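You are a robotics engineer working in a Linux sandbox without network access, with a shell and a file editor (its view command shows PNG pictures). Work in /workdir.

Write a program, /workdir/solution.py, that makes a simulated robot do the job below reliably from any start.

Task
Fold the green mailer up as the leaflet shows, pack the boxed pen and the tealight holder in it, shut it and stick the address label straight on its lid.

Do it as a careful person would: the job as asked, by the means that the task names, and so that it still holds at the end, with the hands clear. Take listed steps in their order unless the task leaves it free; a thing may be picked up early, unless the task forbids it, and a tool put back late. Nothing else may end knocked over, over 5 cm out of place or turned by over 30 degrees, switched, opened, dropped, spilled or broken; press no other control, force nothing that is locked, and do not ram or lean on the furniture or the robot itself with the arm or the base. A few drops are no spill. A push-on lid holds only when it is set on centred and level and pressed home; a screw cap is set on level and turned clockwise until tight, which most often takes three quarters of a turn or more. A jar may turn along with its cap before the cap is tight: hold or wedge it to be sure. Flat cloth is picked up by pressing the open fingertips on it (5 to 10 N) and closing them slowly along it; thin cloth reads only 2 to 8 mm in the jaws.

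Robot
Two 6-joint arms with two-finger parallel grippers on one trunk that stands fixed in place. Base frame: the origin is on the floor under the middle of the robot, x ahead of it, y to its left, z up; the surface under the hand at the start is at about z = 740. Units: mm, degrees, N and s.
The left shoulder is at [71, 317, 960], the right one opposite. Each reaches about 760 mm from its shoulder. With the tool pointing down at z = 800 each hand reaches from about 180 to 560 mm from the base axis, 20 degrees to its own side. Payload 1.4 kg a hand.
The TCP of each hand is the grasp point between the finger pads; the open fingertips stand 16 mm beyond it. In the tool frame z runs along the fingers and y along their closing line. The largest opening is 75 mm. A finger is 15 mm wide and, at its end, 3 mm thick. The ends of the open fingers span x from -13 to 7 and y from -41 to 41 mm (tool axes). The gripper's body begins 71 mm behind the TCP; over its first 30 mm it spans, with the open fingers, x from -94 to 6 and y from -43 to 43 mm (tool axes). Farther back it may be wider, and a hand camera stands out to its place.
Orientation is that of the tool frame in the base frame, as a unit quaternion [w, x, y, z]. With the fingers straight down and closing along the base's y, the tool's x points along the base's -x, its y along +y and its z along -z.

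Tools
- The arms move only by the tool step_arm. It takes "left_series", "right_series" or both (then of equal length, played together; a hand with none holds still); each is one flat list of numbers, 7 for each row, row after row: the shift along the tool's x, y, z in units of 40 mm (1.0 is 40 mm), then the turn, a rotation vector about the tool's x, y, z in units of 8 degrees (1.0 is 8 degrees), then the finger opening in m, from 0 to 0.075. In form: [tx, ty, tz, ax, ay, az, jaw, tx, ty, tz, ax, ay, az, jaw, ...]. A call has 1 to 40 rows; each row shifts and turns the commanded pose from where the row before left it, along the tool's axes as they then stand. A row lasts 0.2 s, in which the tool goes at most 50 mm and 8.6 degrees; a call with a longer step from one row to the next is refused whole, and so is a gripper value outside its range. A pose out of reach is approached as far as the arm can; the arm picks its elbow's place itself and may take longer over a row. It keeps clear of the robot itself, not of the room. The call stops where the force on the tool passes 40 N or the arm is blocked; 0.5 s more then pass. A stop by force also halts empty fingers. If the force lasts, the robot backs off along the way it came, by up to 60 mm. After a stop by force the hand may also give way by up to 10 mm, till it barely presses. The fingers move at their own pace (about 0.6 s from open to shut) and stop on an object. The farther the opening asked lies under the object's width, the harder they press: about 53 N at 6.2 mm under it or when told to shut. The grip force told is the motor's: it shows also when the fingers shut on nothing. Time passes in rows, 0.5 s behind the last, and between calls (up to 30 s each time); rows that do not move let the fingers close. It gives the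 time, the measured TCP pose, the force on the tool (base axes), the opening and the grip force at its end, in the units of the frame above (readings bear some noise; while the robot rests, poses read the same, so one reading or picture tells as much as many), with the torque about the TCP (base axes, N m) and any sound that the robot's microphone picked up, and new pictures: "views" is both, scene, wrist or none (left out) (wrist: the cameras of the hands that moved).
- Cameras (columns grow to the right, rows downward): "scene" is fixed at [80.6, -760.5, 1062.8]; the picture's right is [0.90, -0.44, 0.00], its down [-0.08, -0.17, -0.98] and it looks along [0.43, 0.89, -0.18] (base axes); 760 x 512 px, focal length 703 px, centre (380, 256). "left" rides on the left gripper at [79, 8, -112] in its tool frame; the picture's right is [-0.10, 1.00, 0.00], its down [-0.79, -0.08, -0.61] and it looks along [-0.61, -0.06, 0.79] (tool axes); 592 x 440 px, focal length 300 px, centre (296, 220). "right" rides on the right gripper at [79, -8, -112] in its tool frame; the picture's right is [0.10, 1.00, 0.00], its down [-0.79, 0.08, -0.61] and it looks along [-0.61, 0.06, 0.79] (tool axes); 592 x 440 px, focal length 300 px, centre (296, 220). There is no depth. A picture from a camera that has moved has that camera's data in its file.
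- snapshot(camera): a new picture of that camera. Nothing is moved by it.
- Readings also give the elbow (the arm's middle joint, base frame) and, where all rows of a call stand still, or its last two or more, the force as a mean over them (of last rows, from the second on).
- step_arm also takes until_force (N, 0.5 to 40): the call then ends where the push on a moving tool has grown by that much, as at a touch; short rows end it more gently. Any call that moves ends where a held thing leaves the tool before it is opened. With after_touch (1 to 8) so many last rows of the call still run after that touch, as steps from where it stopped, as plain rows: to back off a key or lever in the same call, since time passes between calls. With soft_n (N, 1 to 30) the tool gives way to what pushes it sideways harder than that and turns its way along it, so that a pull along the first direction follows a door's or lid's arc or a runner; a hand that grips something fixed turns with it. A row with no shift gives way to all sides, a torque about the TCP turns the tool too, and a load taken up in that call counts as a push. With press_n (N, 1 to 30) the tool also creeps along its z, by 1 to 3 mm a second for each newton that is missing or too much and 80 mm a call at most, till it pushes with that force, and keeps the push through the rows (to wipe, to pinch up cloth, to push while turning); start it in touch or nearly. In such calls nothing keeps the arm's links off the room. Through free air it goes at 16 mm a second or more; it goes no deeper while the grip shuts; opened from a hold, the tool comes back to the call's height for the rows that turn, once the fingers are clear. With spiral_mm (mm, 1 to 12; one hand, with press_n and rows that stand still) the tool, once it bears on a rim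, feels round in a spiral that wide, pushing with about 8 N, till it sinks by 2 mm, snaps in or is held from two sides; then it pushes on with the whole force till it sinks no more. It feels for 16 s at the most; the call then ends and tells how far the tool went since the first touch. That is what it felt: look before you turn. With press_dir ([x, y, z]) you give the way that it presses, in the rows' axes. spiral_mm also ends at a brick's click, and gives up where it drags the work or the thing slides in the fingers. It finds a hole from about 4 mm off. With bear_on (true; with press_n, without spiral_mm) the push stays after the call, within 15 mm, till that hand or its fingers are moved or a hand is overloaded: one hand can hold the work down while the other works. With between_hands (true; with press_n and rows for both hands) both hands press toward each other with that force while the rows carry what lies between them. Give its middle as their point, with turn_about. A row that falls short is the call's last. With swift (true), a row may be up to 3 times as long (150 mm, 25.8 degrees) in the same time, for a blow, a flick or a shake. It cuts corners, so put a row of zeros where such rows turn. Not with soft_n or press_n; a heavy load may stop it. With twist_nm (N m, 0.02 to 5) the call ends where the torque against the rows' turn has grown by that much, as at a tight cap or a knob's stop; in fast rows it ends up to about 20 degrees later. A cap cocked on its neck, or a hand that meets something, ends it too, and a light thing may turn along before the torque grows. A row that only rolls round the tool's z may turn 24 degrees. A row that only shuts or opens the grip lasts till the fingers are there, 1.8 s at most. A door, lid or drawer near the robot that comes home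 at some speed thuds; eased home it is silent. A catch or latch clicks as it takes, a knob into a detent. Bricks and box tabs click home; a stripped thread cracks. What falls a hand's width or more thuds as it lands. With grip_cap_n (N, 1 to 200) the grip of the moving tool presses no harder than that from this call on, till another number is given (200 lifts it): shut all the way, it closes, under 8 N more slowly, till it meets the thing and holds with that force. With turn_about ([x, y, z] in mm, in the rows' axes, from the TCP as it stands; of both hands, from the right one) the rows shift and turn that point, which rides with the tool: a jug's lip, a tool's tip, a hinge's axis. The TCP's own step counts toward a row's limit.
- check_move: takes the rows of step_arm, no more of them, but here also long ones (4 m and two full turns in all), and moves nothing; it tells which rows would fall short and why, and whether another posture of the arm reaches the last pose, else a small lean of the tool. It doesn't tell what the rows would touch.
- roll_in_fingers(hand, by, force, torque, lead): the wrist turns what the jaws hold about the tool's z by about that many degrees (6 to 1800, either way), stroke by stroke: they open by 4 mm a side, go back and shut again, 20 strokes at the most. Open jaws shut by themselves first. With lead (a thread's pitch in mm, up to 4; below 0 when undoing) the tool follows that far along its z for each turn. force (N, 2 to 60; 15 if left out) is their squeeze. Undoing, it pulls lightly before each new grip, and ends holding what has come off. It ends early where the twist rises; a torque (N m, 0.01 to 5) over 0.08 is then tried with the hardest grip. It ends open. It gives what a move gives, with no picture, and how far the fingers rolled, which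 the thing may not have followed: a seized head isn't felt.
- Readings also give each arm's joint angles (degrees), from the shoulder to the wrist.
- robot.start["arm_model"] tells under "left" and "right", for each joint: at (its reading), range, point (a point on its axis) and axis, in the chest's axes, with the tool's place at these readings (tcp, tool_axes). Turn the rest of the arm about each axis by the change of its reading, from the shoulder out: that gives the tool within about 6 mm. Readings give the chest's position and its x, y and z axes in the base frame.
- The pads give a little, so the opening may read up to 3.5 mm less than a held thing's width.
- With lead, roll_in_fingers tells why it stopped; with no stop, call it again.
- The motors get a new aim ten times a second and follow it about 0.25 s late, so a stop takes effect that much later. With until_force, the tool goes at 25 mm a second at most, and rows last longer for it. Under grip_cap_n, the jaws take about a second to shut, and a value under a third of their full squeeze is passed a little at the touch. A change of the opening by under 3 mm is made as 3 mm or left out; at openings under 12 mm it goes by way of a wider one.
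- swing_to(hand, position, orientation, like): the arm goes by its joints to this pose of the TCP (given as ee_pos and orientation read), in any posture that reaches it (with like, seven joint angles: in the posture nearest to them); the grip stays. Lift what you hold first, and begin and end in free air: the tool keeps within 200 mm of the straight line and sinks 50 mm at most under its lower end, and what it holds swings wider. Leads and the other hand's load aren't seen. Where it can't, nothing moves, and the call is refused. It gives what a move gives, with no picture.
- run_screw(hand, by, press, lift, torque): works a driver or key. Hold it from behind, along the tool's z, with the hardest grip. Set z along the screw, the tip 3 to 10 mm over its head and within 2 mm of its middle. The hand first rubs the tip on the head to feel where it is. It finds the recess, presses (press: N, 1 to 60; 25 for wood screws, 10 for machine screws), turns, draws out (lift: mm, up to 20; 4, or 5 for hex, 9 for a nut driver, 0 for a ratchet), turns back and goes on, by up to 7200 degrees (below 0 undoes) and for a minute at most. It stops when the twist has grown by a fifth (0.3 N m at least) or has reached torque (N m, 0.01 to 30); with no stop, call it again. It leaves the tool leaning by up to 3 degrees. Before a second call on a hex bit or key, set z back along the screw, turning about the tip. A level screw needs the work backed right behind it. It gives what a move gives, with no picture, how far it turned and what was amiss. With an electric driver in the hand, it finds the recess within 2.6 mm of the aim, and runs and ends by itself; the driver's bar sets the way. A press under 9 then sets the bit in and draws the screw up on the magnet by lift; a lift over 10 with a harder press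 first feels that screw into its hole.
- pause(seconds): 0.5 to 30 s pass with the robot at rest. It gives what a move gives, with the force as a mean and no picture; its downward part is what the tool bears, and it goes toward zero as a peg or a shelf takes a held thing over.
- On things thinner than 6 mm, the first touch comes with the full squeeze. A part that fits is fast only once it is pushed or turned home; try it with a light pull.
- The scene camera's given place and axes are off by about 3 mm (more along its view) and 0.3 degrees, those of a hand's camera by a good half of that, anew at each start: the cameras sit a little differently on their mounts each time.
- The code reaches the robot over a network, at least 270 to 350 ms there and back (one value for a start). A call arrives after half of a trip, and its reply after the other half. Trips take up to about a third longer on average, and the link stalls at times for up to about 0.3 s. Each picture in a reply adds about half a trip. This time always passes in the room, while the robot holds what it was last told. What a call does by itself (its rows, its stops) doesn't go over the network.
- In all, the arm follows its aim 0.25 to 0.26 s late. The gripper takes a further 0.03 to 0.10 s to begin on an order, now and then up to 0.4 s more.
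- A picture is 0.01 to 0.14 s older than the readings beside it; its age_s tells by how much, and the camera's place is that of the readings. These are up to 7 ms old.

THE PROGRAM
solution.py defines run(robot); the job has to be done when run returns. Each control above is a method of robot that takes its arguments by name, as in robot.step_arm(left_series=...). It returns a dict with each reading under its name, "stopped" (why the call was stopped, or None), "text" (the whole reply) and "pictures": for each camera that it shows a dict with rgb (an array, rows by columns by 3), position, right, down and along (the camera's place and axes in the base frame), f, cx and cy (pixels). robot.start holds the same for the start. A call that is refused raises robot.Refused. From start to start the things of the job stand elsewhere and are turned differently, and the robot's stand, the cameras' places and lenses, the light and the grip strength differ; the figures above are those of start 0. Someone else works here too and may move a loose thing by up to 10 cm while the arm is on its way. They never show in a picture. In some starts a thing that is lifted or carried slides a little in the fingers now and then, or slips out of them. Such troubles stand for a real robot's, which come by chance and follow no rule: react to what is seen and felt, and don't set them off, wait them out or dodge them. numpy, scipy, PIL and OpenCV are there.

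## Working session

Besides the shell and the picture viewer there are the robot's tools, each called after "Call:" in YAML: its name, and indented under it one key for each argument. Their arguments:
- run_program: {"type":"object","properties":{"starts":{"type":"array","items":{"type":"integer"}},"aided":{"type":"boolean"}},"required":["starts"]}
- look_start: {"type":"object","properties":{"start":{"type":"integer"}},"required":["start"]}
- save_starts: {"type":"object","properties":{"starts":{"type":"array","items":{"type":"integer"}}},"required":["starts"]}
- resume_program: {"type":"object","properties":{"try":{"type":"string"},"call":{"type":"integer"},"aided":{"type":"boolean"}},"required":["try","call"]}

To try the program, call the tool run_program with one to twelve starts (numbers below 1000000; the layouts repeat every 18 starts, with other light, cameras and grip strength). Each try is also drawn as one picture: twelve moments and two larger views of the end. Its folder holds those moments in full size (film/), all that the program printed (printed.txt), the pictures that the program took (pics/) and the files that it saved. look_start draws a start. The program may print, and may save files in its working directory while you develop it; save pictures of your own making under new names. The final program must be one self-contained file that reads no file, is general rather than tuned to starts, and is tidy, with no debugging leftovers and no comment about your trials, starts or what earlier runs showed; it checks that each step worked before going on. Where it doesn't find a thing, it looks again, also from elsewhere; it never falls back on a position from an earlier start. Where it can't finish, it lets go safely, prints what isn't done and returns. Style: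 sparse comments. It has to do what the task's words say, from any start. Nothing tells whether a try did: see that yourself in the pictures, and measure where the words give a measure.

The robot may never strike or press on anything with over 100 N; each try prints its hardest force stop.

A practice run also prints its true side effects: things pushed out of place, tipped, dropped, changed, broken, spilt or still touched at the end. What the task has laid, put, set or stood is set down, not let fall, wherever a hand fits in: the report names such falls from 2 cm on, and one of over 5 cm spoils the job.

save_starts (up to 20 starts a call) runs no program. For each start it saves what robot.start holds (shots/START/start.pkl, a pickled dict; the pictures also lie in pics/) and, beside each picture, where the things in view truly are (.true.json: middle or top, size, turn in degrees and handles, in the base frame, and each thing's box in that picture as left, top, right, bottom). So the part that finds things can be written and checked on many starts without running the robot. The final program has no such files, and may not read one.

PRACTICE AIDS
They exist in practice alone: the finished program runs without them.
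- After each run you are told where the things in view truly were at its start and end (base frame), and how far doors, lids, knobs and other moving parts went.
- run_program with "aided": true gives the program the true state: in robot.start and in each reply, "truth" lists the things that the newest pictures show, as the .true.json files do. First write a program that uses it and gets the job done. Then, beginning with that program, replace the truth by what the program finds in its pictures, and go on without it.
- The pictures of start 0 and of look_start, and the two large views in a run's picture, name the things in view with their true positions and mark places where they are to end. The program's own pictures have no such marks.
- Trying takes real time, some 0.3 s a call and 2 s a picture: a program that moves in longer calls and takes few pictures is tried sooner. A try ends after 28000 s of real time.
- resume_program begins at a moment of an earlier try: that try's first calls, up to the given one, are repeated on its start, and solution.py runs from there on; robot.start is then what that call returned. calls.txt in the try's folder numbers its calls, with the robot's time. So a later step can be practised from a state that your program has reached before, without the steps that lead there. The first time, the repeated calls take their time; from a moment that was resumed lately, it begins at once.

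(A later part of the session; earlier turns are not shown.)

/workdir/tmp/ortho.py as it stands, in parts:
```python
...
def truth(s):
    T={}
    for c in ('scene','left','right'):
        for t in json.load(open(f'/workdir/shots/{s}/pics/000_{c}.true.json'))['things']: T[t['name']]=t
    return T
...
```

```bash
cd /workdir; ls runs/003_start0 runs/003_start0/pics; cut -c1-260 runs/003_start0/printed.txt; head -5 runs/003_start0/calls.txt
```

```text
runs/003_start0:
calls.txt
film
film.png
pics
printed.txt
solution.py

runs/003_start0/pics:
000_left.json
000_left.png
000_right.json
000_right.png
000_scene.json
000_scene.png
001_right.json
001_right.png
001_scene.json
001_scene.png
033_right.json
033_right.png
034_right.json
034_right.png
035_right.json
035_right.png
039_left.json
039_left.png
039_scene.json
039_scene.png
040_right.json
040_right.png
040_scene.json
040_scene.png
041_right.json
041_right.png
041_scene.json
041_scene.png
042_left.json
042_left.png
043_right.json
043_right.png
043_scene.json
043_scene.png
044_left.json
044_left.png
046_left.json
046_left.png
/workdir/runs/003_start0 ['.link', 'solution.py', 'printed.txt', 'pics']
['Refused', 'start']
['green mailer', 'boxed pen', 'green mailer inside', 'tealight holder', 'address label', 'green mailer right front ear', 'green mailer front wall', 'green mailer right outer wall', 'green mailer right wall top', 'green mailer right inner wall', 'green mailer l
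right [350, -10, 950] err [-2.6  0.4 -0.1] [0.1 0.  0.2] F [-9.1, -8.6, -4.1] t 1.3 real 1.81 None
t: 1.3
left_ee_pos: [225.8, 611.9, 956.9]
left_orientation: [-0.002, -0.001, 1.0, 0.007]
left_wrist_force: [-0.3, -1.9, -0.2]
left_wrist_torque: [0.01, 0.0, 0.01]
left_finger_gap: 75.0
left_grasp_force: 0.0
left_joint angles: [-55.8, 22.6, 0.0, 82.6, 74.2, 90.6, -55.7]
left_elbow: [128.1, 400.9, 1203.9]
right_ee_pos: [347.4, -9.6, 949.9]
right_orientation: [0.0, -0.002, 1.0, 0.001]
right_wrist_force: [-9.1, -8.6, -4.1]
right_wrist_torque: [0.03, -0.03, 0.03]
right_finger_gap: 75.0
right_grasp_force: 0.0
right_joint angles: [41.2, 40.0, 0.0, 57.4, 82.6, 89.9, 41.1]
right_elbow: [203.1, -175.1, 1162.0]
right joints allow a turn about the tool's z of: [70.0, -160.0]
chest position: [0.0, -0.2, 960.2]
chest axes: [[1.0, 0.0, 0.0], [0.0, 1.0, 0.0], [0.0, 0.0, 1.0]]
dict_keys(['stopped', 'text', 't', 'left_ee_pos', 'left_orientation', 'left_wrist_force', 'left_wrist_torque', 'left_finger_gap', 'left_grasp_force', 'left_joint angles', 'left_elbow', 'right_ee_pos', 'right_orientation', 'right_wrist_force', 'right_wrist_torq
[{'name': 'green mailer', 'centre': [391.0, 113.0, 741.0], 'size': [196.0, 118.0, 3.0], 'yaw': -75.0, 'tilt': 0, 'foot_top_z': [740.0, 743.0]}, {'name': 'boxed pen', 'centre': [478.0, 519.0, 758.0], 'size': [135.0, 40.0, 19.0], 'yaw': 28.0, 'tilt': 0, 'foot_to
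right [350, -10, 950] err [-1.1 -0.3  0.9] [ 0.1 -0.2  0. ] F [-2.1, -1.7, -2.0] t 2.6 real 0.9 None
right [350, -10, 950] err [-1.1 -0.3  0.9] [ 0.1 -0.2  0. ] F [-3.7, -1.7, -0.4] t 3.8 real 0.81 None
right [350, -10, 950] err [-1.1 -0.3  0.9] [ 0.1 -0.2  0. ] F [-2.1, -1.1, -0.7] t 4.8 real 0.67 None
right [351, -10, 950] err [-1.8  0.4  0.2] [ 0.1 -0.1  0.1] F [-8.7, -7.6, -4.2] t 5.8 real 0.51 None
right [352, -10, 950] err [-1.4  0.   0.6] [ 0.1 -0.1  0. ] F [-2.7, -1.6, -1.5] t 6.9 real 0.51 None
right [354, -10, 950] err [-1.3  0.7  0.7] [ 0.2 -0.2 -0.1] F [-2.0, -1.1, -1.0] t 8.0 real 0.85 None
right [358, -10, 950] err [-0.3  0.3  0. ] [ 0.1 -0.1 -0.1] F [-7.1, -5.5, -3.8] t 9.2 real 0.78 None
right [366, -10, 950] err [-0.8 -0.6  0.1] [ 0.1 -0.1 -0.1] F [-8.8, -6.4, -3.5] t 10.2 real 0.73 None
right [358, -10, 950] err [ 0.9 -1.9 -3.8] [-0.3  0.5  0. ] F [7.8, 4.5, 3.6] t 11.2 real 0.63 None
right [354, -10, 950] err [ 0.2 -0.5 -1.5] [-0.2  0.3  0.1] F [9.3, 7.4, 3.4] t 12.3 real 0.54 None
right [352, -10, 950] err [ 0.7 -1.  -1.9] [-0.2  0.2  0.1] F [9.9, 7.6, 3.5] t 13.4 real 0.78 None
right [350, -10, 950] err [ 1.4 -0.4 -2.1] [-0.2  0.2  0.1] F [3.5, 2.9, 1.4] t 14.4 real 0.63 None
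right [350, -10, 948] err [ 0.8 -1.  -1.4] [-0.2  0.3  0.1] F [2.7, 1.1, -0.3] t 15.5 real 0.58 None
right [350, -10, 946] err [ 0.9 -0.4 -1. ] [-0.2  0.3  0.1] F [2.2, 1.3, 0.6] t 16.5 real 0.65 None
right [350, -10, 942] err [ 0.5 -0.7 -1.9] [-0.2  0.3  0.1] F [3.1, 2.1, 1.5] t 17.6 real 0.65 None
right [350, -10, 934] err [ 0.6 -1.6 -1.8] [-0.2  0.2  0. ] F [7.2, 6.9, 2.2] t 18.6 real 0.87 None
right [350, -10, 942] err [-0.2 -0.6 -2. ] [-0.2  0.2  0.1] F [-4.3, -4.3, -2.7] t 19.6 real 0.54 None
right [350, -10, 946] err [-0.1  0.  -2. ] [0.  0.  0.1] F [-1.0, -1.4, -0.6] t 20.7 real 0.74 None
right [350, -10, 950] err [-0.9 -0.5 -1.6] [-0.1  0.1  0.1] F [-5.7, -5.5, -3.8] t 21.7 real 0.74 None
right [350, -8, 950] err [ 0.3 -0.7  1.3] [ 0.1 -0.2  0.1] F [-4.2, -3.8, -2.5] t 22.7 real 0.6 None
right [350, -6, 950] err [-0.1 -1.1  1.5] [ 0.2 -0.2  0.1] F [-2.1, -2.8, -1.6] t 23.8 real 0.78 None
right [350, -2, 950] err [-0.1 -0.6  1.6] [ 0.2 -0.2  0.1] F [-4.3, -3.9, -2.0] t 24.8 real 0.5 None
right [350, 6, 950] err [-0.6 -0.3  0.9] [ 0.1 -0.1  0.1] F [-9.7, -9.3, -4.4] t 25.8 real 0.58 None
right [350, -2, 950] err [-1.8  1.4 -2.8] [-0.3  0.3  0.1] F [6.0, 6.3, 1.9] t 26.9 real 0.6 None
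right [350, -6, 950] err [-0.5  1.8 -1.6] [-0.2  0.3 -0.1] F [2.5, 2.6, 2.3] t 27.9 real 0.71 None
right [350, -10, 950] err [-1.2  1.2 -1.9] [-0.3  0.3 -0.1] F [-4.3, -2.6, -1.8] t 28.9 real 0.83 None
right [400, 60, 860] err [-16.5 -21.9  25.6] [-0.4  0.1 -4.4] F [0.7, 1.9, 0.3] t 30.6 real 1.18 None
['green mailer', 'boxed pen', 'green mailer inside', 'tealight holder', 'address label', 'green mailer right outer wall', 'green mailer front wall', 'green mailer right front ear', 'green mailer right wall top', 'green mailer back wall', 'green mailer right ba
right [400, 60, 860] err [-15.6 -21.5  21.2] [-0.   0.1 -4.4] F [0.2, 1.2, -0.7] t 32.4 real 1.62 None
right [560, 0, 950] err [-19.8 -29.4  21.6] [ 0.3  0.3 -3.8] F [-4.1, -1.6, -1.3] t 34.8 real 2.04 None
{'stopped': None, 'text': 'right hand would fall short: row 1 (row 1: the arm is stretched; short by 156.0 mm and 0.0 degrees; no clear posture reaches the last pose from here)', 'right hand would fall short': 'row 1 (row 1: the arm is stretched; short by 156.
right [350, -40, 950] err [-19.1 -15.6  21.7] [ 0.  -0.3 -4.1] F [7.5, 5.2, 2.5] t 37.8 real 1.46 None
left [350, 110, 1000] err [-0.2  0.2 -0.3] [0.2 0.3 0.4] F [-3.8, 0.2, 0.5] t 42.4 real 5.16 None
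right [350, -40, 950] err [-21.6 -16.3  24. ] [ 0.  -0.4 -4.5] F [1.2, -0.4, 0.4] t 44.9 real 2.69 None
right [350, -40, 950] err [-20.5 -15.7  21.9] [-0.1 -0.1 -4.8] F [3.8, 2.9, 2.4] t 47.5 real 2.56 None
dict_keys(['stopped', 'text', 'taken', 'truth', 'pictures'])
right [350, -40, 950] err [-20.5 -15.5  22.6] [ 0.1 -0.2 -4.5] F [4.5, 4.8, 3.7] t 49.9 real 1.76 None
right [350, -40, 950] err [-21.5 -15.   22. ] [-0.1  0.1 -3.8] F [5.9, 5.0, 2.9] t 54.2 real 2.1 None
1 1.3 s step_arm
2 2.6 s step_arm
3 3.8 s step_arm
4 4.8 s step_arm
5 5.8 s step_arm
```

View /workdir/runs/003_start0/film.png

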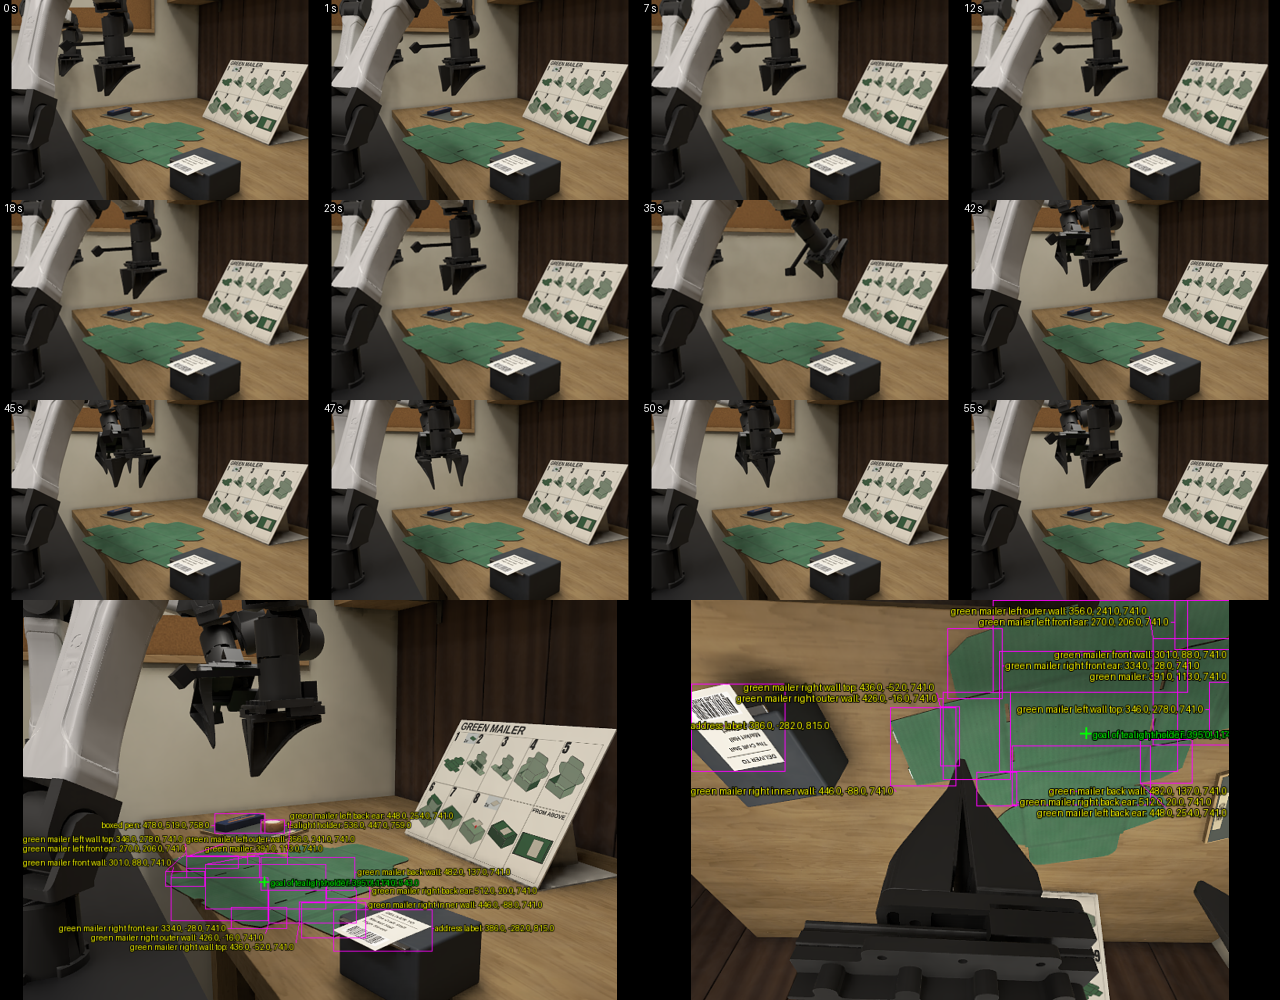

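```bash
cd /workdir; cat > mont.py <<'E'
import sys,numpy as np,cv2
from PIL import Image
# usage: mont.py out cols scale files...
out,cols,sc=sys.argv[1],int(sys.argv[2]),float(sys.argv[3])
ims=[]
for f in sys.argv[4:]:
    im=np.array(Image.open(f).convert('RGB'))
    if len(sys.argv)>5: im=cv2.resize(im,(int(592*sc),int(440*sc)) if im.shape[1]<700 else (int(592*sc),int(592*sc*im.shape[0]/im.shape[1])),interpolation=cv2.INTER_AREA if sc<1 else cv2.INTER_CUBIC)
    else: im=cv2.resize(im,None,fx=sc,fy=sc,interpolation=cv2.INTER_CUBIC)
    im=(255*(im/255.)**0.75).astype(np.uint8)
    cv2.putText(im,f.split('/')[-1][:-4],(4,14),0,.5,(255,255,0),1)
    ims.append(im)
H=max(i.shape[0] for i in ims);W=max(i.shape[1] for i in ims)
rows=(len(ims)+cols-1)//cols
A=np.zeros((rows*H,cols*W,3),np.uint8)
for k,i in enumerate(ims): A[k//cols*H:k//cols*H+i.shape[0],k%cols*W:k%cols*W+i.shape[1]]=i
Image.fromarray(A).save(out)
E
cd runs/003_start0/pics; python3 ../../../mont.py /workdir/tmp/m.png 2 1.3 039_left.png 042_left.png 044_left.png 046_left.png 033_right.png 034_right.png
```

```text
(no output)
```

View /workdir/tmp/m.png

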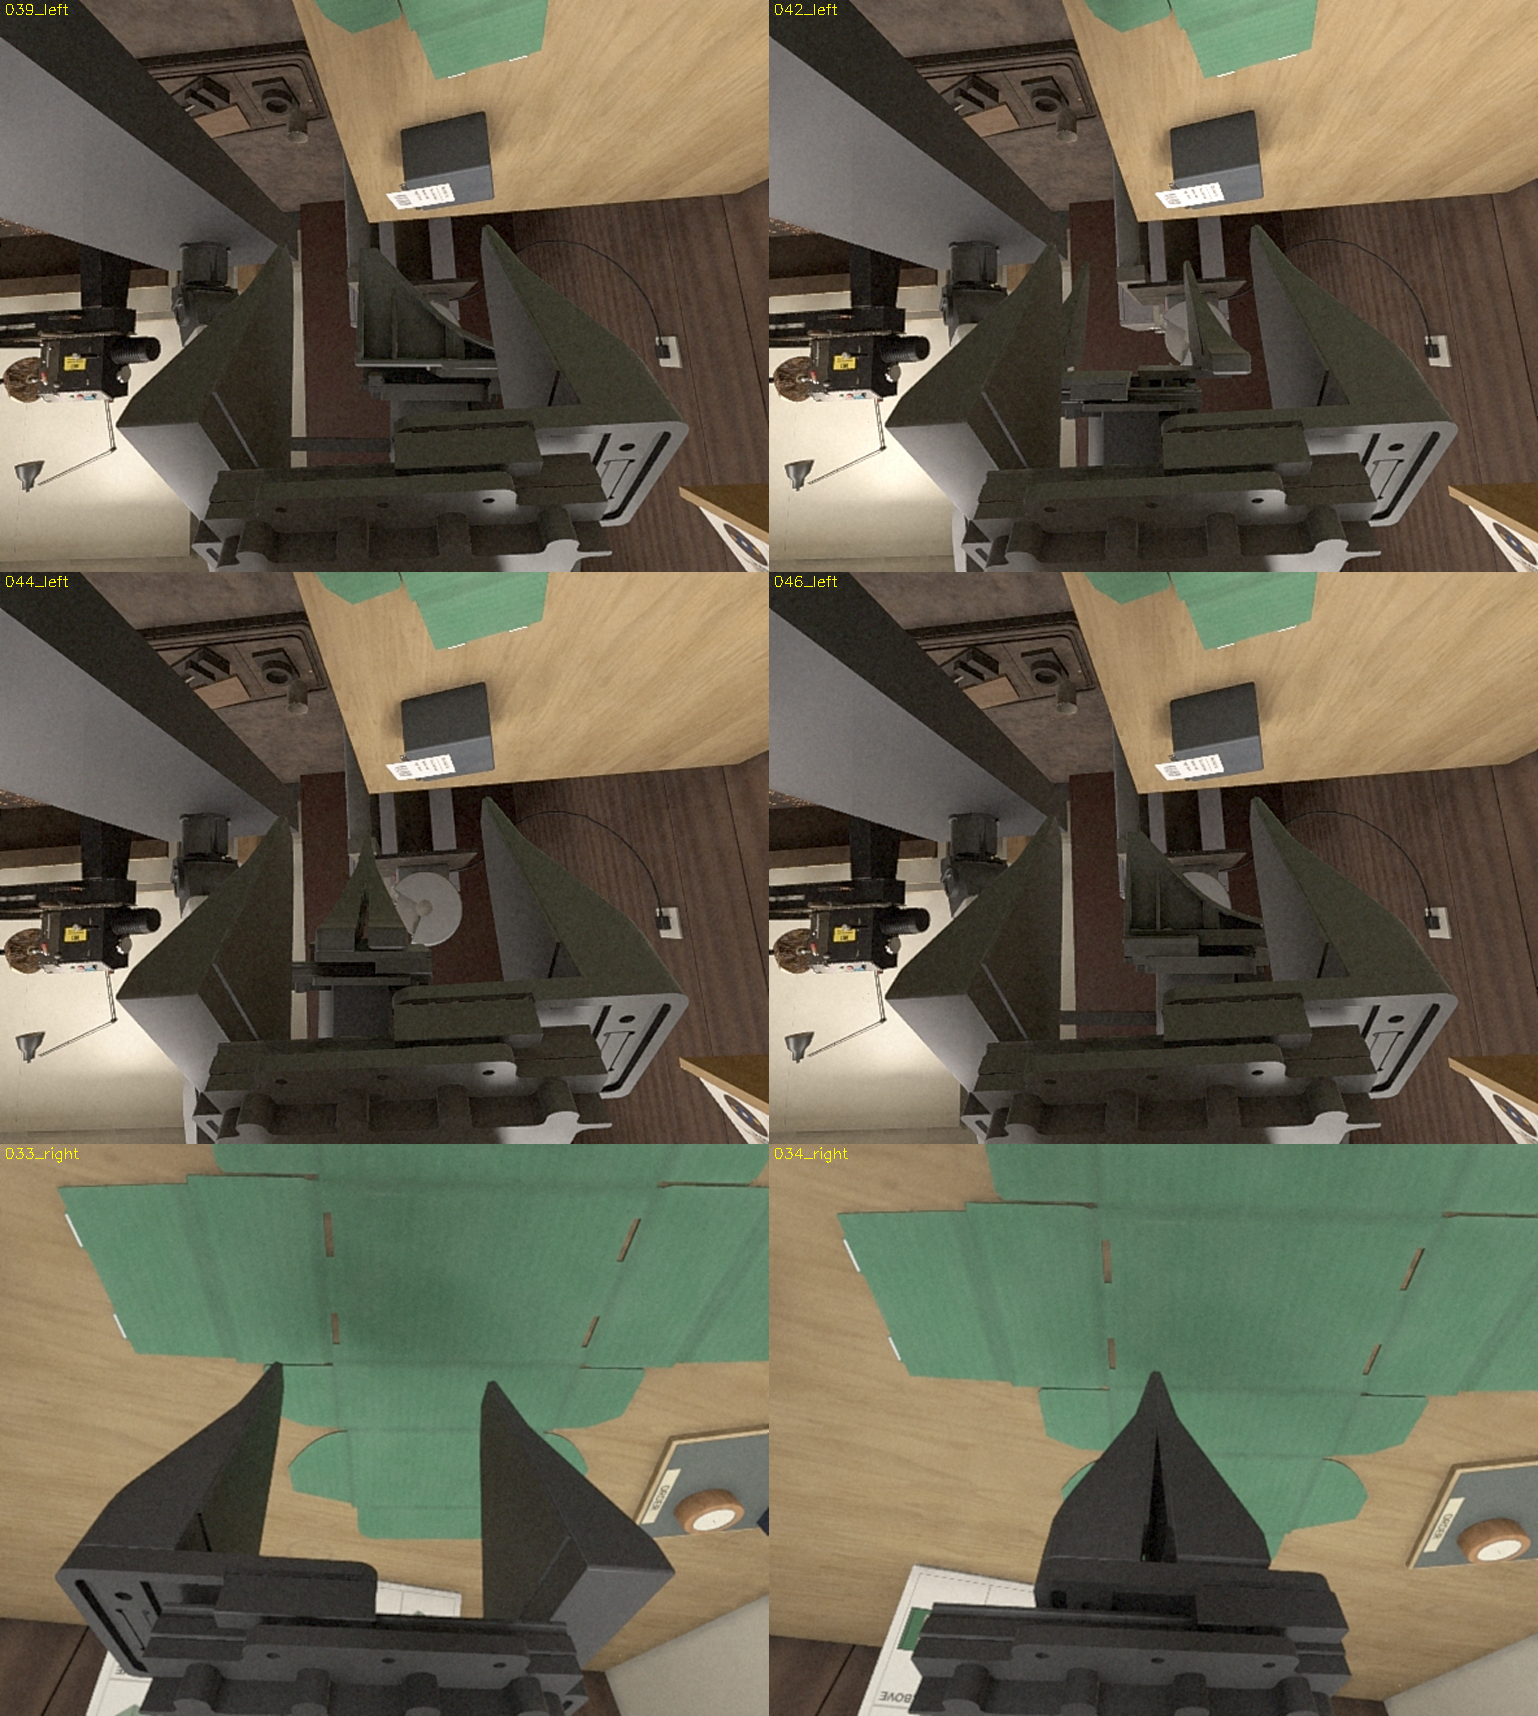

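```bash
cd /workdir; cat > tmp/grip.py <<'E'
import json,numpy as np,cv2
from PIL import Image
from scipy.spatial.transform import Rotation as Rot
d='runs/003_start0/pics/'
def load(n):
    j=json.load(open(d+n+'.json'));j={k:np.array(v) for k,v in j.items()};j['rgb']=np.array(Image.open(d+n+'.png').convert('RGB'));return j
Z=lambda a:Rot.from_euler('z',a,degrees=True).as_matrix()
D=np.diag([-1.,1,-1])
out=[]
def plane(p,o,a,b,ra,rb,k=2.4):
    u,v=np.meshgrid(np.arange(*ra,1/k),np.arange(*rb,1/k))
    P=o+u[...,None]*a+v[...,None]*b-p['position'];z=P@p['along']
    im=cv2.remap(p['rgb'],np.float32(p['cx']-.5+p['f']*(P@p['right'])/z),np.float32(p['cy']-.5+p['f']*(P@p['down'])/z),cv2.INTER_CUBIC)
    im=(255*(im/255.)**.5).astype(np.uint8)
    for x in range(ra[0],ra[1],20):
        cv2.line(im,(int((x-ra[0])*k),0),(int((x-ra[0])*k),8),(255,255,0));cv2.putText(im,str(x),(int((x-ra[0])*k)-8,20),0,.3,(255,255,0))
        for y in range(rb[0],rb[1],20): cv2.circle(im,(int((x-ra[0])*k),int((y-rb[0])*k)),1,(255,0,0),-1)
    for y in range(rb[0],rb[1],20): cv2.putText(im,str(y),(0,int((y-rb[0])*k)+3),0,.3,(255,255,0))
    return im
p=load('001_scene');R=D
out.append(plane(p,np.array([347.4,-9.6-20,949.9]),R[:,0],R[:,2],(-120,120),(-240,40)))
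p=load('041_scene');R=Z(85.2)@D
out.append(plane(p,np.array([329.5,-55.7,971.9]),R[:,1],R[:,2],(-100,100),(-240,40)))
p=load('043_scene')
out.append(plane(p,np.array([329.5,-55.5,972.6]),R[:,1],R[:,2],(-100,100),(-240,40)))
Image.fromarray(np.hstack(out)).save('tmp/o.png')
E
python3 tmp/grip.py
python3 - <<'E'
import pickle,numpy as np
from scipy.spatial.transform import Rotation as Rot
np.set_printoptions(precision=3,suppress=True)
for s in (0,1,5):
  d=pickle.load(open(f'/workdir/shots/{s}/start.pkl','rb'))
  for h in ('left','right'):
    m=d['arm_model'][h]
    # bring to zero configuration
    pts=np.array(m['point']);ax=np.array(m['axis']);tcp=np.array(m['tcp']);T=np.array(m['tool_axes']).T
    zero=[0,0,0,90,90,90,0]
    for i in range(7):
        if i==2: continue
        R=Rot.from_rotvec(ax[i]/np.linalg.norm(ax[i])*np.radians(zero[i]-m['at'][i])).as_matrix()
        o=pts[i].copy()
        pts[i+1:]=(pts[i+1:]-o)@R.T+o;ax[i+1:]=ax[i+1:]@R.T;tcp=R@(tcp-o)+o;T=R@T
    print(s,h,pts.round(1).tolist(),ax.round(3).tolist(),tcp,T.round(3).tolist())
E
```

```text
0 left [[60.0, 300.0, -40.9], [80.0, 299.9, 0.0], [80.0, 299.9, 0.0], [80.0, 299.9, 264.1], [325.0, 300.0, 324.0], [364.5, 300.0, 250.0], [325.0, 300.0, 214.7]] [[0.0, 0.0, -1.0], [-0.0, 1.0, 0.0], [0.0, 0.0, 0.0], [-0.0, 1.0, 0.0], [-0.0, 1.0, 0.0], [1.0, 0.0, -0.0], [0.0, -0.0, 1.0]] [280.954 300.021  83.754] [[-1.0, 0.0, -0.0], [-0.0, 1.0, 0.0], [0.0, 0.0, -1.0]]
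0 right [[60.0, -300.0, -40.9], [80.0, -300.0, -0.0], [80.0, -300.0, -0.0], [80.0, -300.0, 264.0], [324.9, -300.0, 324.0], [364.5, -300.0, 250.0], [325.0, -300.0, 214.7]] [[0.0, 0.0, 1.0], [0.0, 1.0, 0.0], [0.0, 0.0, 0.0], [0.0, 1.0, 0.0], [0.0, 1.0, 0.0], [-1.0, 0.0, -0.0], [0.0, 0.0, -1.0]] [ 280.983 -299.966   83.669] [[-1.0, -0.0, 0.0], [-0.0, 1.0, 0.0], [-0.0, 0.0, -1.0]]
1 left [[60.0, 300.0, -40.9], [80.0, 300.0, 0.0], [80.0, 300.0, 0.0], [80.0, 300.0, 264.0], [325.0, 300.0, 324.0], [364.5, 300.0, 250.0], [325.0, 300.0, 214.7]] [[0.0, 0.0, -1.0], [0.0, 1.0, 0.0], [0.0, 0.0, 0.0], [0.0, 1.0, 0.0], [0.0, 1.0, 0.0], [1.0, -0.0, -0.0], [-0.0, -0.0, 1.0]] [280.98  299.981  83.72 ] [[-1.0, -0.0, 0.0], [-0.0, 1.0, 0.0], [-0.0, 0.0, -1.0]]
1 right [[60.0, -300.0, -40.9], [80.0, -300.0, 0.0], [80.0, -300.0, 0.0], [80.0, -299.9, 264.0], [325.0, -300.0, 324.0], [364.4, -300.0, 250.0], [325.0, -300.0, 214.7]] [[0.0, 0.0, 1.0], [0.0, 1.0, 0.0], [0.0, 0.0, 0.0], [0.0, 1.0, 0.0], [0.0, 1.0, 0.0], [-1.0, 0.0, -0.0], [0.0, 0.0, -1.0]] [ 281.052 -300.019   83.762] [[-1.0, 0.0, 0.0], [0.0, 1.0, 0.0], [-0.0, 0.0, -1.0]]
5 left [[60.0, 300.0, -40.9], [80.0, 300.0, 0.0], [80.0, 300.0, 0.0], [80.0, 300.0, 264.0], [325.0, 300.0, 324.0], [364.5, 300.0, 250.0], [325.0, 300.0, 214.7]] [[0.0, 0.0, -1.0], [-0.0, 1.0, 0.0], [0.0, 0.0, 0.0], [-0.0, 1.0, 0.0], [-0.0, 1.0, 0.0], [1.0, 0.0, 0.0], [-0.0, -0.0, 1.0]] [280.996 300.031  83.686] [[-1.0, -0.0, 0.0], [-0.0, 1.0, 0.0], [-0.0, 0.0, -1.0]]
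5 right [[60.0, -300.0, -40.9], [80.0, -300.0, 0.0], [80.0, -300.0, 0.0], [80.0, -300.0, 264.0], [325.0, -299.9, 324.0], [364.5, -300.0, 250.0], [324.9, -300.0, 214.7]] [[0.0, 0.0, 1.0], [0.0, 1.0, 0.0], [0.0, 0.0, 0.0], [0.0, 1.0, -0.0], [0.0, 1.0, -0.0], [-1.0, 0.0, -0.0], [0.0, -0.0, -1.0]] [ 280.984 -299.934   83.736] [[-1.0, 0.0, 0.0], [-0.0, 1.0, -0.0], [0.0, -0.0, -1.0]]
```

View /workdir/tmp/o.png

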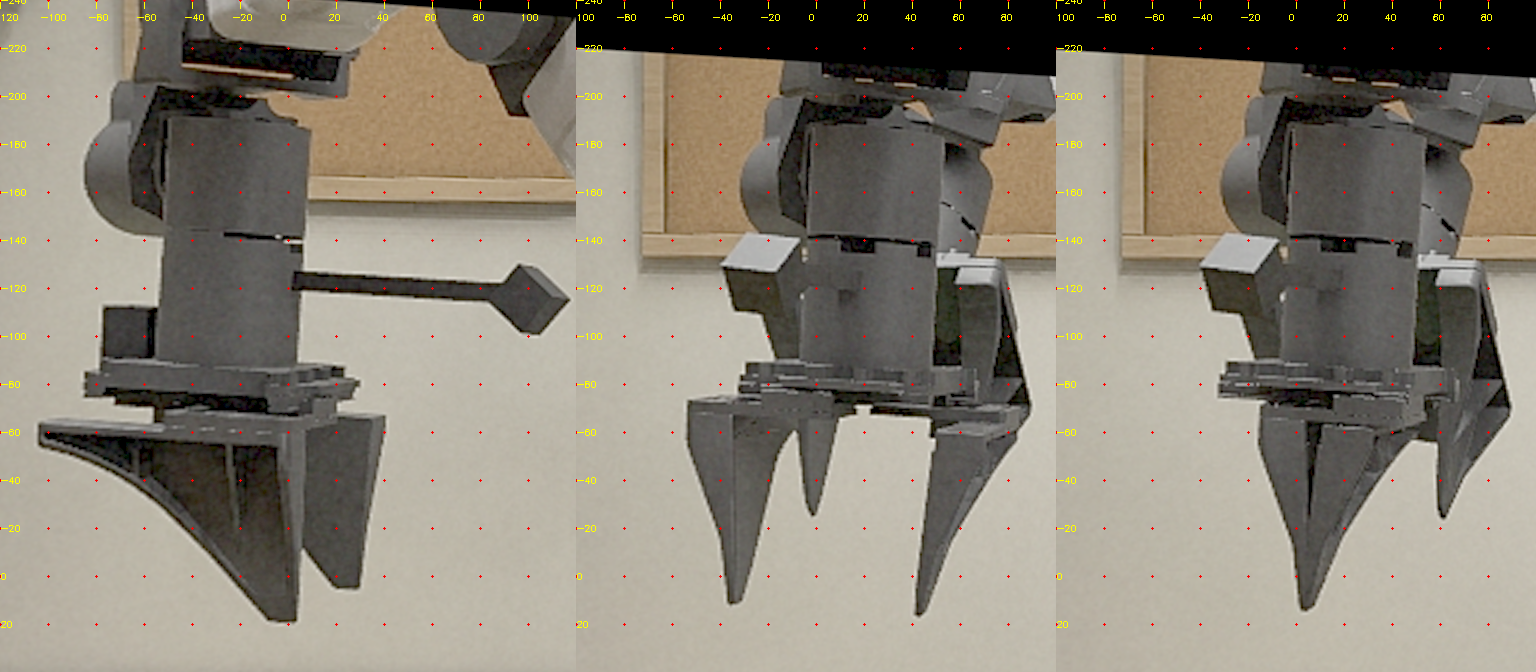

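```bash
cd /workdir; mkdir -p src
cat > build.py <<'E'
import sys,glob
parts=sorted(glob.glob('/workdir/src/*.py'))+sys.argv[1:]
open('/workdir/solution.py','w').write('\n\n'.join(open(p).read().rstrip('\n')+'\n' for p in parts))
import py_compile;py_compile.compile('/workdir/solution.py',cfile='/tmp/x.pyc',doraise=True)
E
cat > src/00_head.py <<'E'
"""Folds the green mailer, packs the pen and the tealight holder, shuts it and labels it."""
import cv2
import numpy as np
from scipy.optimize import least_squares
from scipy.spatial.transform import Rotation

DESK = 740.0
UP = np.array([0.0, 0.0, 1.0])


class Failed(Exception):
    pass


def vec(*a):
    return np.array(a, float)


def unit(v):
    return v / np.linalg.norm(v)


def wrap(a):
    return (a + 180.0) % 360.0 - 180.0


def cosd(a):
    return np.cos(np.radians(a))


def sind(a):
    return np.sin(np.radians(a))


def atan2d(y, x):
    return np.degrees(np.arctan2(y, x))


def rx(a):
    c, s = cosd(a), sind(a)
    return np.array([[1, 0, 0], [0, c, -s], [0, s, c]])


def ry(a):
    c, s = cosd(a), sind(a)
    return np.array([[c, 0, s], [0, 1, 0], [-s, 0, c]])


def rz(a):
    c, s = cosd(a), sind(a)
    return np.array([[c, -s, 0], [s, c, 0], [0, 0, 1]])


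def rot(v):
    return cv2.Rodrigues(np.radians(np.asarray(v, float)))[0]


def rotvec(R):
    return np.degrees(Rotation.from_matrix(R).as_rotvec())


def pose(p=(0, 0, 0), R=np.eye(3)):
    T = np.eye(4)
    T[:3, :3], T[:3, 3] = R, p
    return T


def inv(T):
    return pose(-T[:3, :3].T @ T[:3, 3], T[:3, :3].T)


def apply(T, P):
    return np.asarray(P, float) @ T[:3, :3].T + T[:3, 3]


def shifted(T, d):
    return pose(T[:3, 3] + d, T[:3, :3])


def blend(A, B, s):
    turn = rot(s * rotvec(A[:3, :3].T @ B[:3, :3]))
    return pose(A[:3, 3] + s * (B[:3, 3] - A[:3, 3]), A[:3, :3] @ turn)


def apart(A, B):
    return np.linalg.norm(A[:3, 3] - B[:3, 3]), np.linalg.norm(rotvec(A[:3, :3].T @ B[:3, :3]))
E
cat > src/10_kin.py <<'E'
# ---------------------------------------------------------------- arm geometry

DOWN = np.diag([-1.0, 1.0, -1.0])
SIDE = {'left': 1, 'right': -1}
SHOULDER_Z = 960.0
UPPER, FORE, FORE_BEND = 264.0, np.hypot(245.0, 60.0), atan2d(60.0, 245.0)
WRIST_TO_TCP = vec(44.0, 0.0, 166.3)
LIMITS = np.array([[-140, 140], [-88, 118], [14, 175], [-88, 88], [-88, 88], [-118, 118]], float)


def arm_base(side):
    return vec(60.0, 300.0 * SIDE[side], SHOULDER_Z)


def plain_joints(side, read):
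    s = SIDE[side]
    return vec(-s * read[0], read[1], read[3], read[4], s * (read[5] - 90.0), s * read[6])


def chain(side, q):
    """Tool pose, and a point and the axis of each joint."""
    R0 = rz(q[0])
    p0 = arm_base(side)
    p1 = p0 + R0 @ vec(20, 0, 0)
    p2 = p1 + R0 @ ry(q[1]) @ vec(0, 0, UPPER)
    p3 = p2 + R0 @ ry(q[1] + q[2] - 90) @ vec(245, 0, 60)
    R3 = R0 @ ry(q[1] + q[2] + q[3] - 180)
    p4 = p3 + R3 @ vec(0, 0, -74)
    R4 = R3 @ rx(q[4])
    R = R4 @ rz(q[5]) @ DOWN
    axes = np.array([UP, R0[:, 1], R0[:, 1], R0[:, 1], R3[:, 0], R4[:, 2]])
    return pose(p4 + R @ WRIST_TO_TCP, R), np.array([p0, p1, p2, p3, p4, p4]), axes


def solve_arm(side, T):
    """Joint angles for a tool pose, and the least margin (degrees or half millimetres) to any limit."""
    w = T[:3, 3] - T[:3, :3] @ WRIST_TO_TCP - arm_base(side)
    yaw = atan2d(w[1], w[0])
    M = rz(-yaw) @ T[:3, :3] @ DOWN
    pitch, roll, spin = atan2d(M[0, 2], M[2, 2]), -np.degrees(np.arcsin(np.clip(M[1, 2], -1, 1))), atan2d(M[1, 0], M[1, 1])
    r, h = np.hypot(w[0], w[1]) - 20 + 74 * sind(pitch), w[2] + 74 * cosd(pitch)
    d = np.hypot(r, h)
    bend = np.degrees(np.arccos(np.clip((d * d - UPPER ** 2 - FORE ** 2) / (2 * UPPER * FORE), -1, 1)))
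    shoulder = atan2d(r, h) - atan2d(FORE * sind(bend), UPPER + FORE * cosd(bend))
    elbow = bend + FORE_BEND
    q = vec(yaw, shoulder, elbow, pitch + 180 - shoulder - elbow, roll, spin)
    slack = np.minimum(q - LIMITS[:, 0], LIMITS[:, 1] - q)
    slack[2] = min(LIMITS[2, 1] - elbow, (UPPER + FORE - d) / 2)
    return q, slack.min()
E
mkdir -p exp; cat > exp/collect.py <<'E'
import pickle
def rows_between(A,B,jaw,mm=35,deg=8):
    d,a=apart(A,B);n=int(max(1,np.ceil(d/mm),np.ceil(a/deg)));out=[];P=A
    for i in range(1,n+1):
        Q=blend(A,B,i/n);D=inv(P)@Q;P=Q
        out+=list(D[:3,3]/40)+list(rotvec(D[:3,:3])/8)+[jaw]
    return out
def read(r,h):
    q=r[h+'_orientation'];return pose(r[h+'_ee_pos'],Rotation.from_quat([q[1],q[2],q[3],q[0]]).as_matrix())
def run(robot):
    s=robot.start
    m=[t for t in s['truth'] if t['name']=='green mailer'][0]
    cmd={h:read(s,h) for h in SIDE}
    log=[]
    def go(h,T,jaw=0.0,**k):
        rows=rows_between(cmd[h],T,jaw)+[0,0,0,0,0,0,jaw]
        for i in range(0,len(rows),280):
            r=robot.step_arm(**{h+'_series':rows[i:i+280]},**(k if i+280>=len(rows) else {}))
        cmd[h]=T
        e=apart(read(r,h),T)
        if e[0]>8: cmd[h]=read(r,h);print('short',e,r['text'][-300:])
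        return r
    park={h:pose((300,SIDE[h]*400,980),DOWN) for h in SIDE}
    for h in SIDE: go(h,park[h])
    rng=np.random.default_rng(int(m['centre'][0]))
    for h in SIDE:
        n=0
        go(h,pose((m['centre'][0]-40,m['centre'][1]*.5+SIDE[h]*80,930),DOWN))
        while n<14:
            p=np.array(m['centre'])+vec(rng.uniform(-60,100),rng.uniform(-120,120),rng.uniform(50,150))
            b=p-arm_base(h)
            R=rz(atan2d(b[1],b[0]))@ry(rng.uniform(-40,15))@rx(rng.uniform(-25,25))@rz(rng.uniform(-100,100))@DOWN
            T=pose(p,R)
            if min(solve_arm(h,blend(cmd[h],T,x))[1] for x in np.linspace(.1,1,10))<5: continue
            c=apply(T,(79,0,-112));a=R@vec(-.45,0,.89)
            if a[2]>-.6: continue
            g=c+a*(740-c[2])/a[2]
            if np.linalg.norm(g-m['centre'])>110: continue
            r=go(h,T,views='wrist');n+=1
            r['hand']=h;r['cmd']=T;log.append(r)
        go(h,shifted(cmd[h],vec(0,0,0))@pose((0,0,-60)));go(h,park[h])
    pickle.dump((m,log),open('log.pkl','wb'))
E
python3 build.py exp/collect.py; python3 - <<'E'
import sys;sys.path.insert(0,'/workdir')
from solution import *
for s in (0,1,2):
  d=pickle.load(open(f'/workdir/shots/{s}/start.pkl','rb'))
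  for h in SIDE:
    q=plain_joints(h,d[h+'_joint angles']);T=chain(h,q)[0]
    print(apart(T,read(d,h)),solve_arm(h,T)[0]-q,solve_arm(h,T)[1])
E
```

```text
(np.float64(0.392590436493943), np.float64(0.07843198244371537)) [ 0.00000000e+00  1.42108547e-14 -2.84217094e-14 -1.42108547e-14
 -1.11022302e-16 -7.10542736e-15] 13.800000000000011
(np.float64(0.7137834943617504), np.float64(0.052313116168936837)) [0.00000000e+00 3.55271368e-15 0.00000000e+00 1.42108547e-14
 0.00000000e+00 0.00000000e+00] 11.799999999999983
(np.float64(0.172107610641863), np.float64(0.05157278819111159)) [-7.10542736e-15 -1.42108547e-14  1.42108547e-14  2.84217094e-14
 -5.55111512e-17  3.55271368e-15] 14.199999999999974
(np.float64(0.5314801444673611), np.float64(0.031105299902739268)) [ 0.00000000e+00  5.32907052e-15  1.42108547e-14 -1.42108547e-14
  1.38777878e-17  0.00000000e+00] 11.90000000000002
(np.float64(0.15445564888263), np.float64(0.03078362191820179)) [ 0.00000000e+00 -7.10542736e-15 -1.42108547e-14  1.42108547e-14
  0.00000000e+00  0.00000000e+00] 12.499999999999986
(np.float64(0.3490845260706802), np.float64(0.09708320189105776)) [ 0.00000000e+00  7.10542736e-15 -4.26325641e-14  5.68434189e-14
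  0.00000000e+00  0.00000000e+00] 14.699999999999946
```

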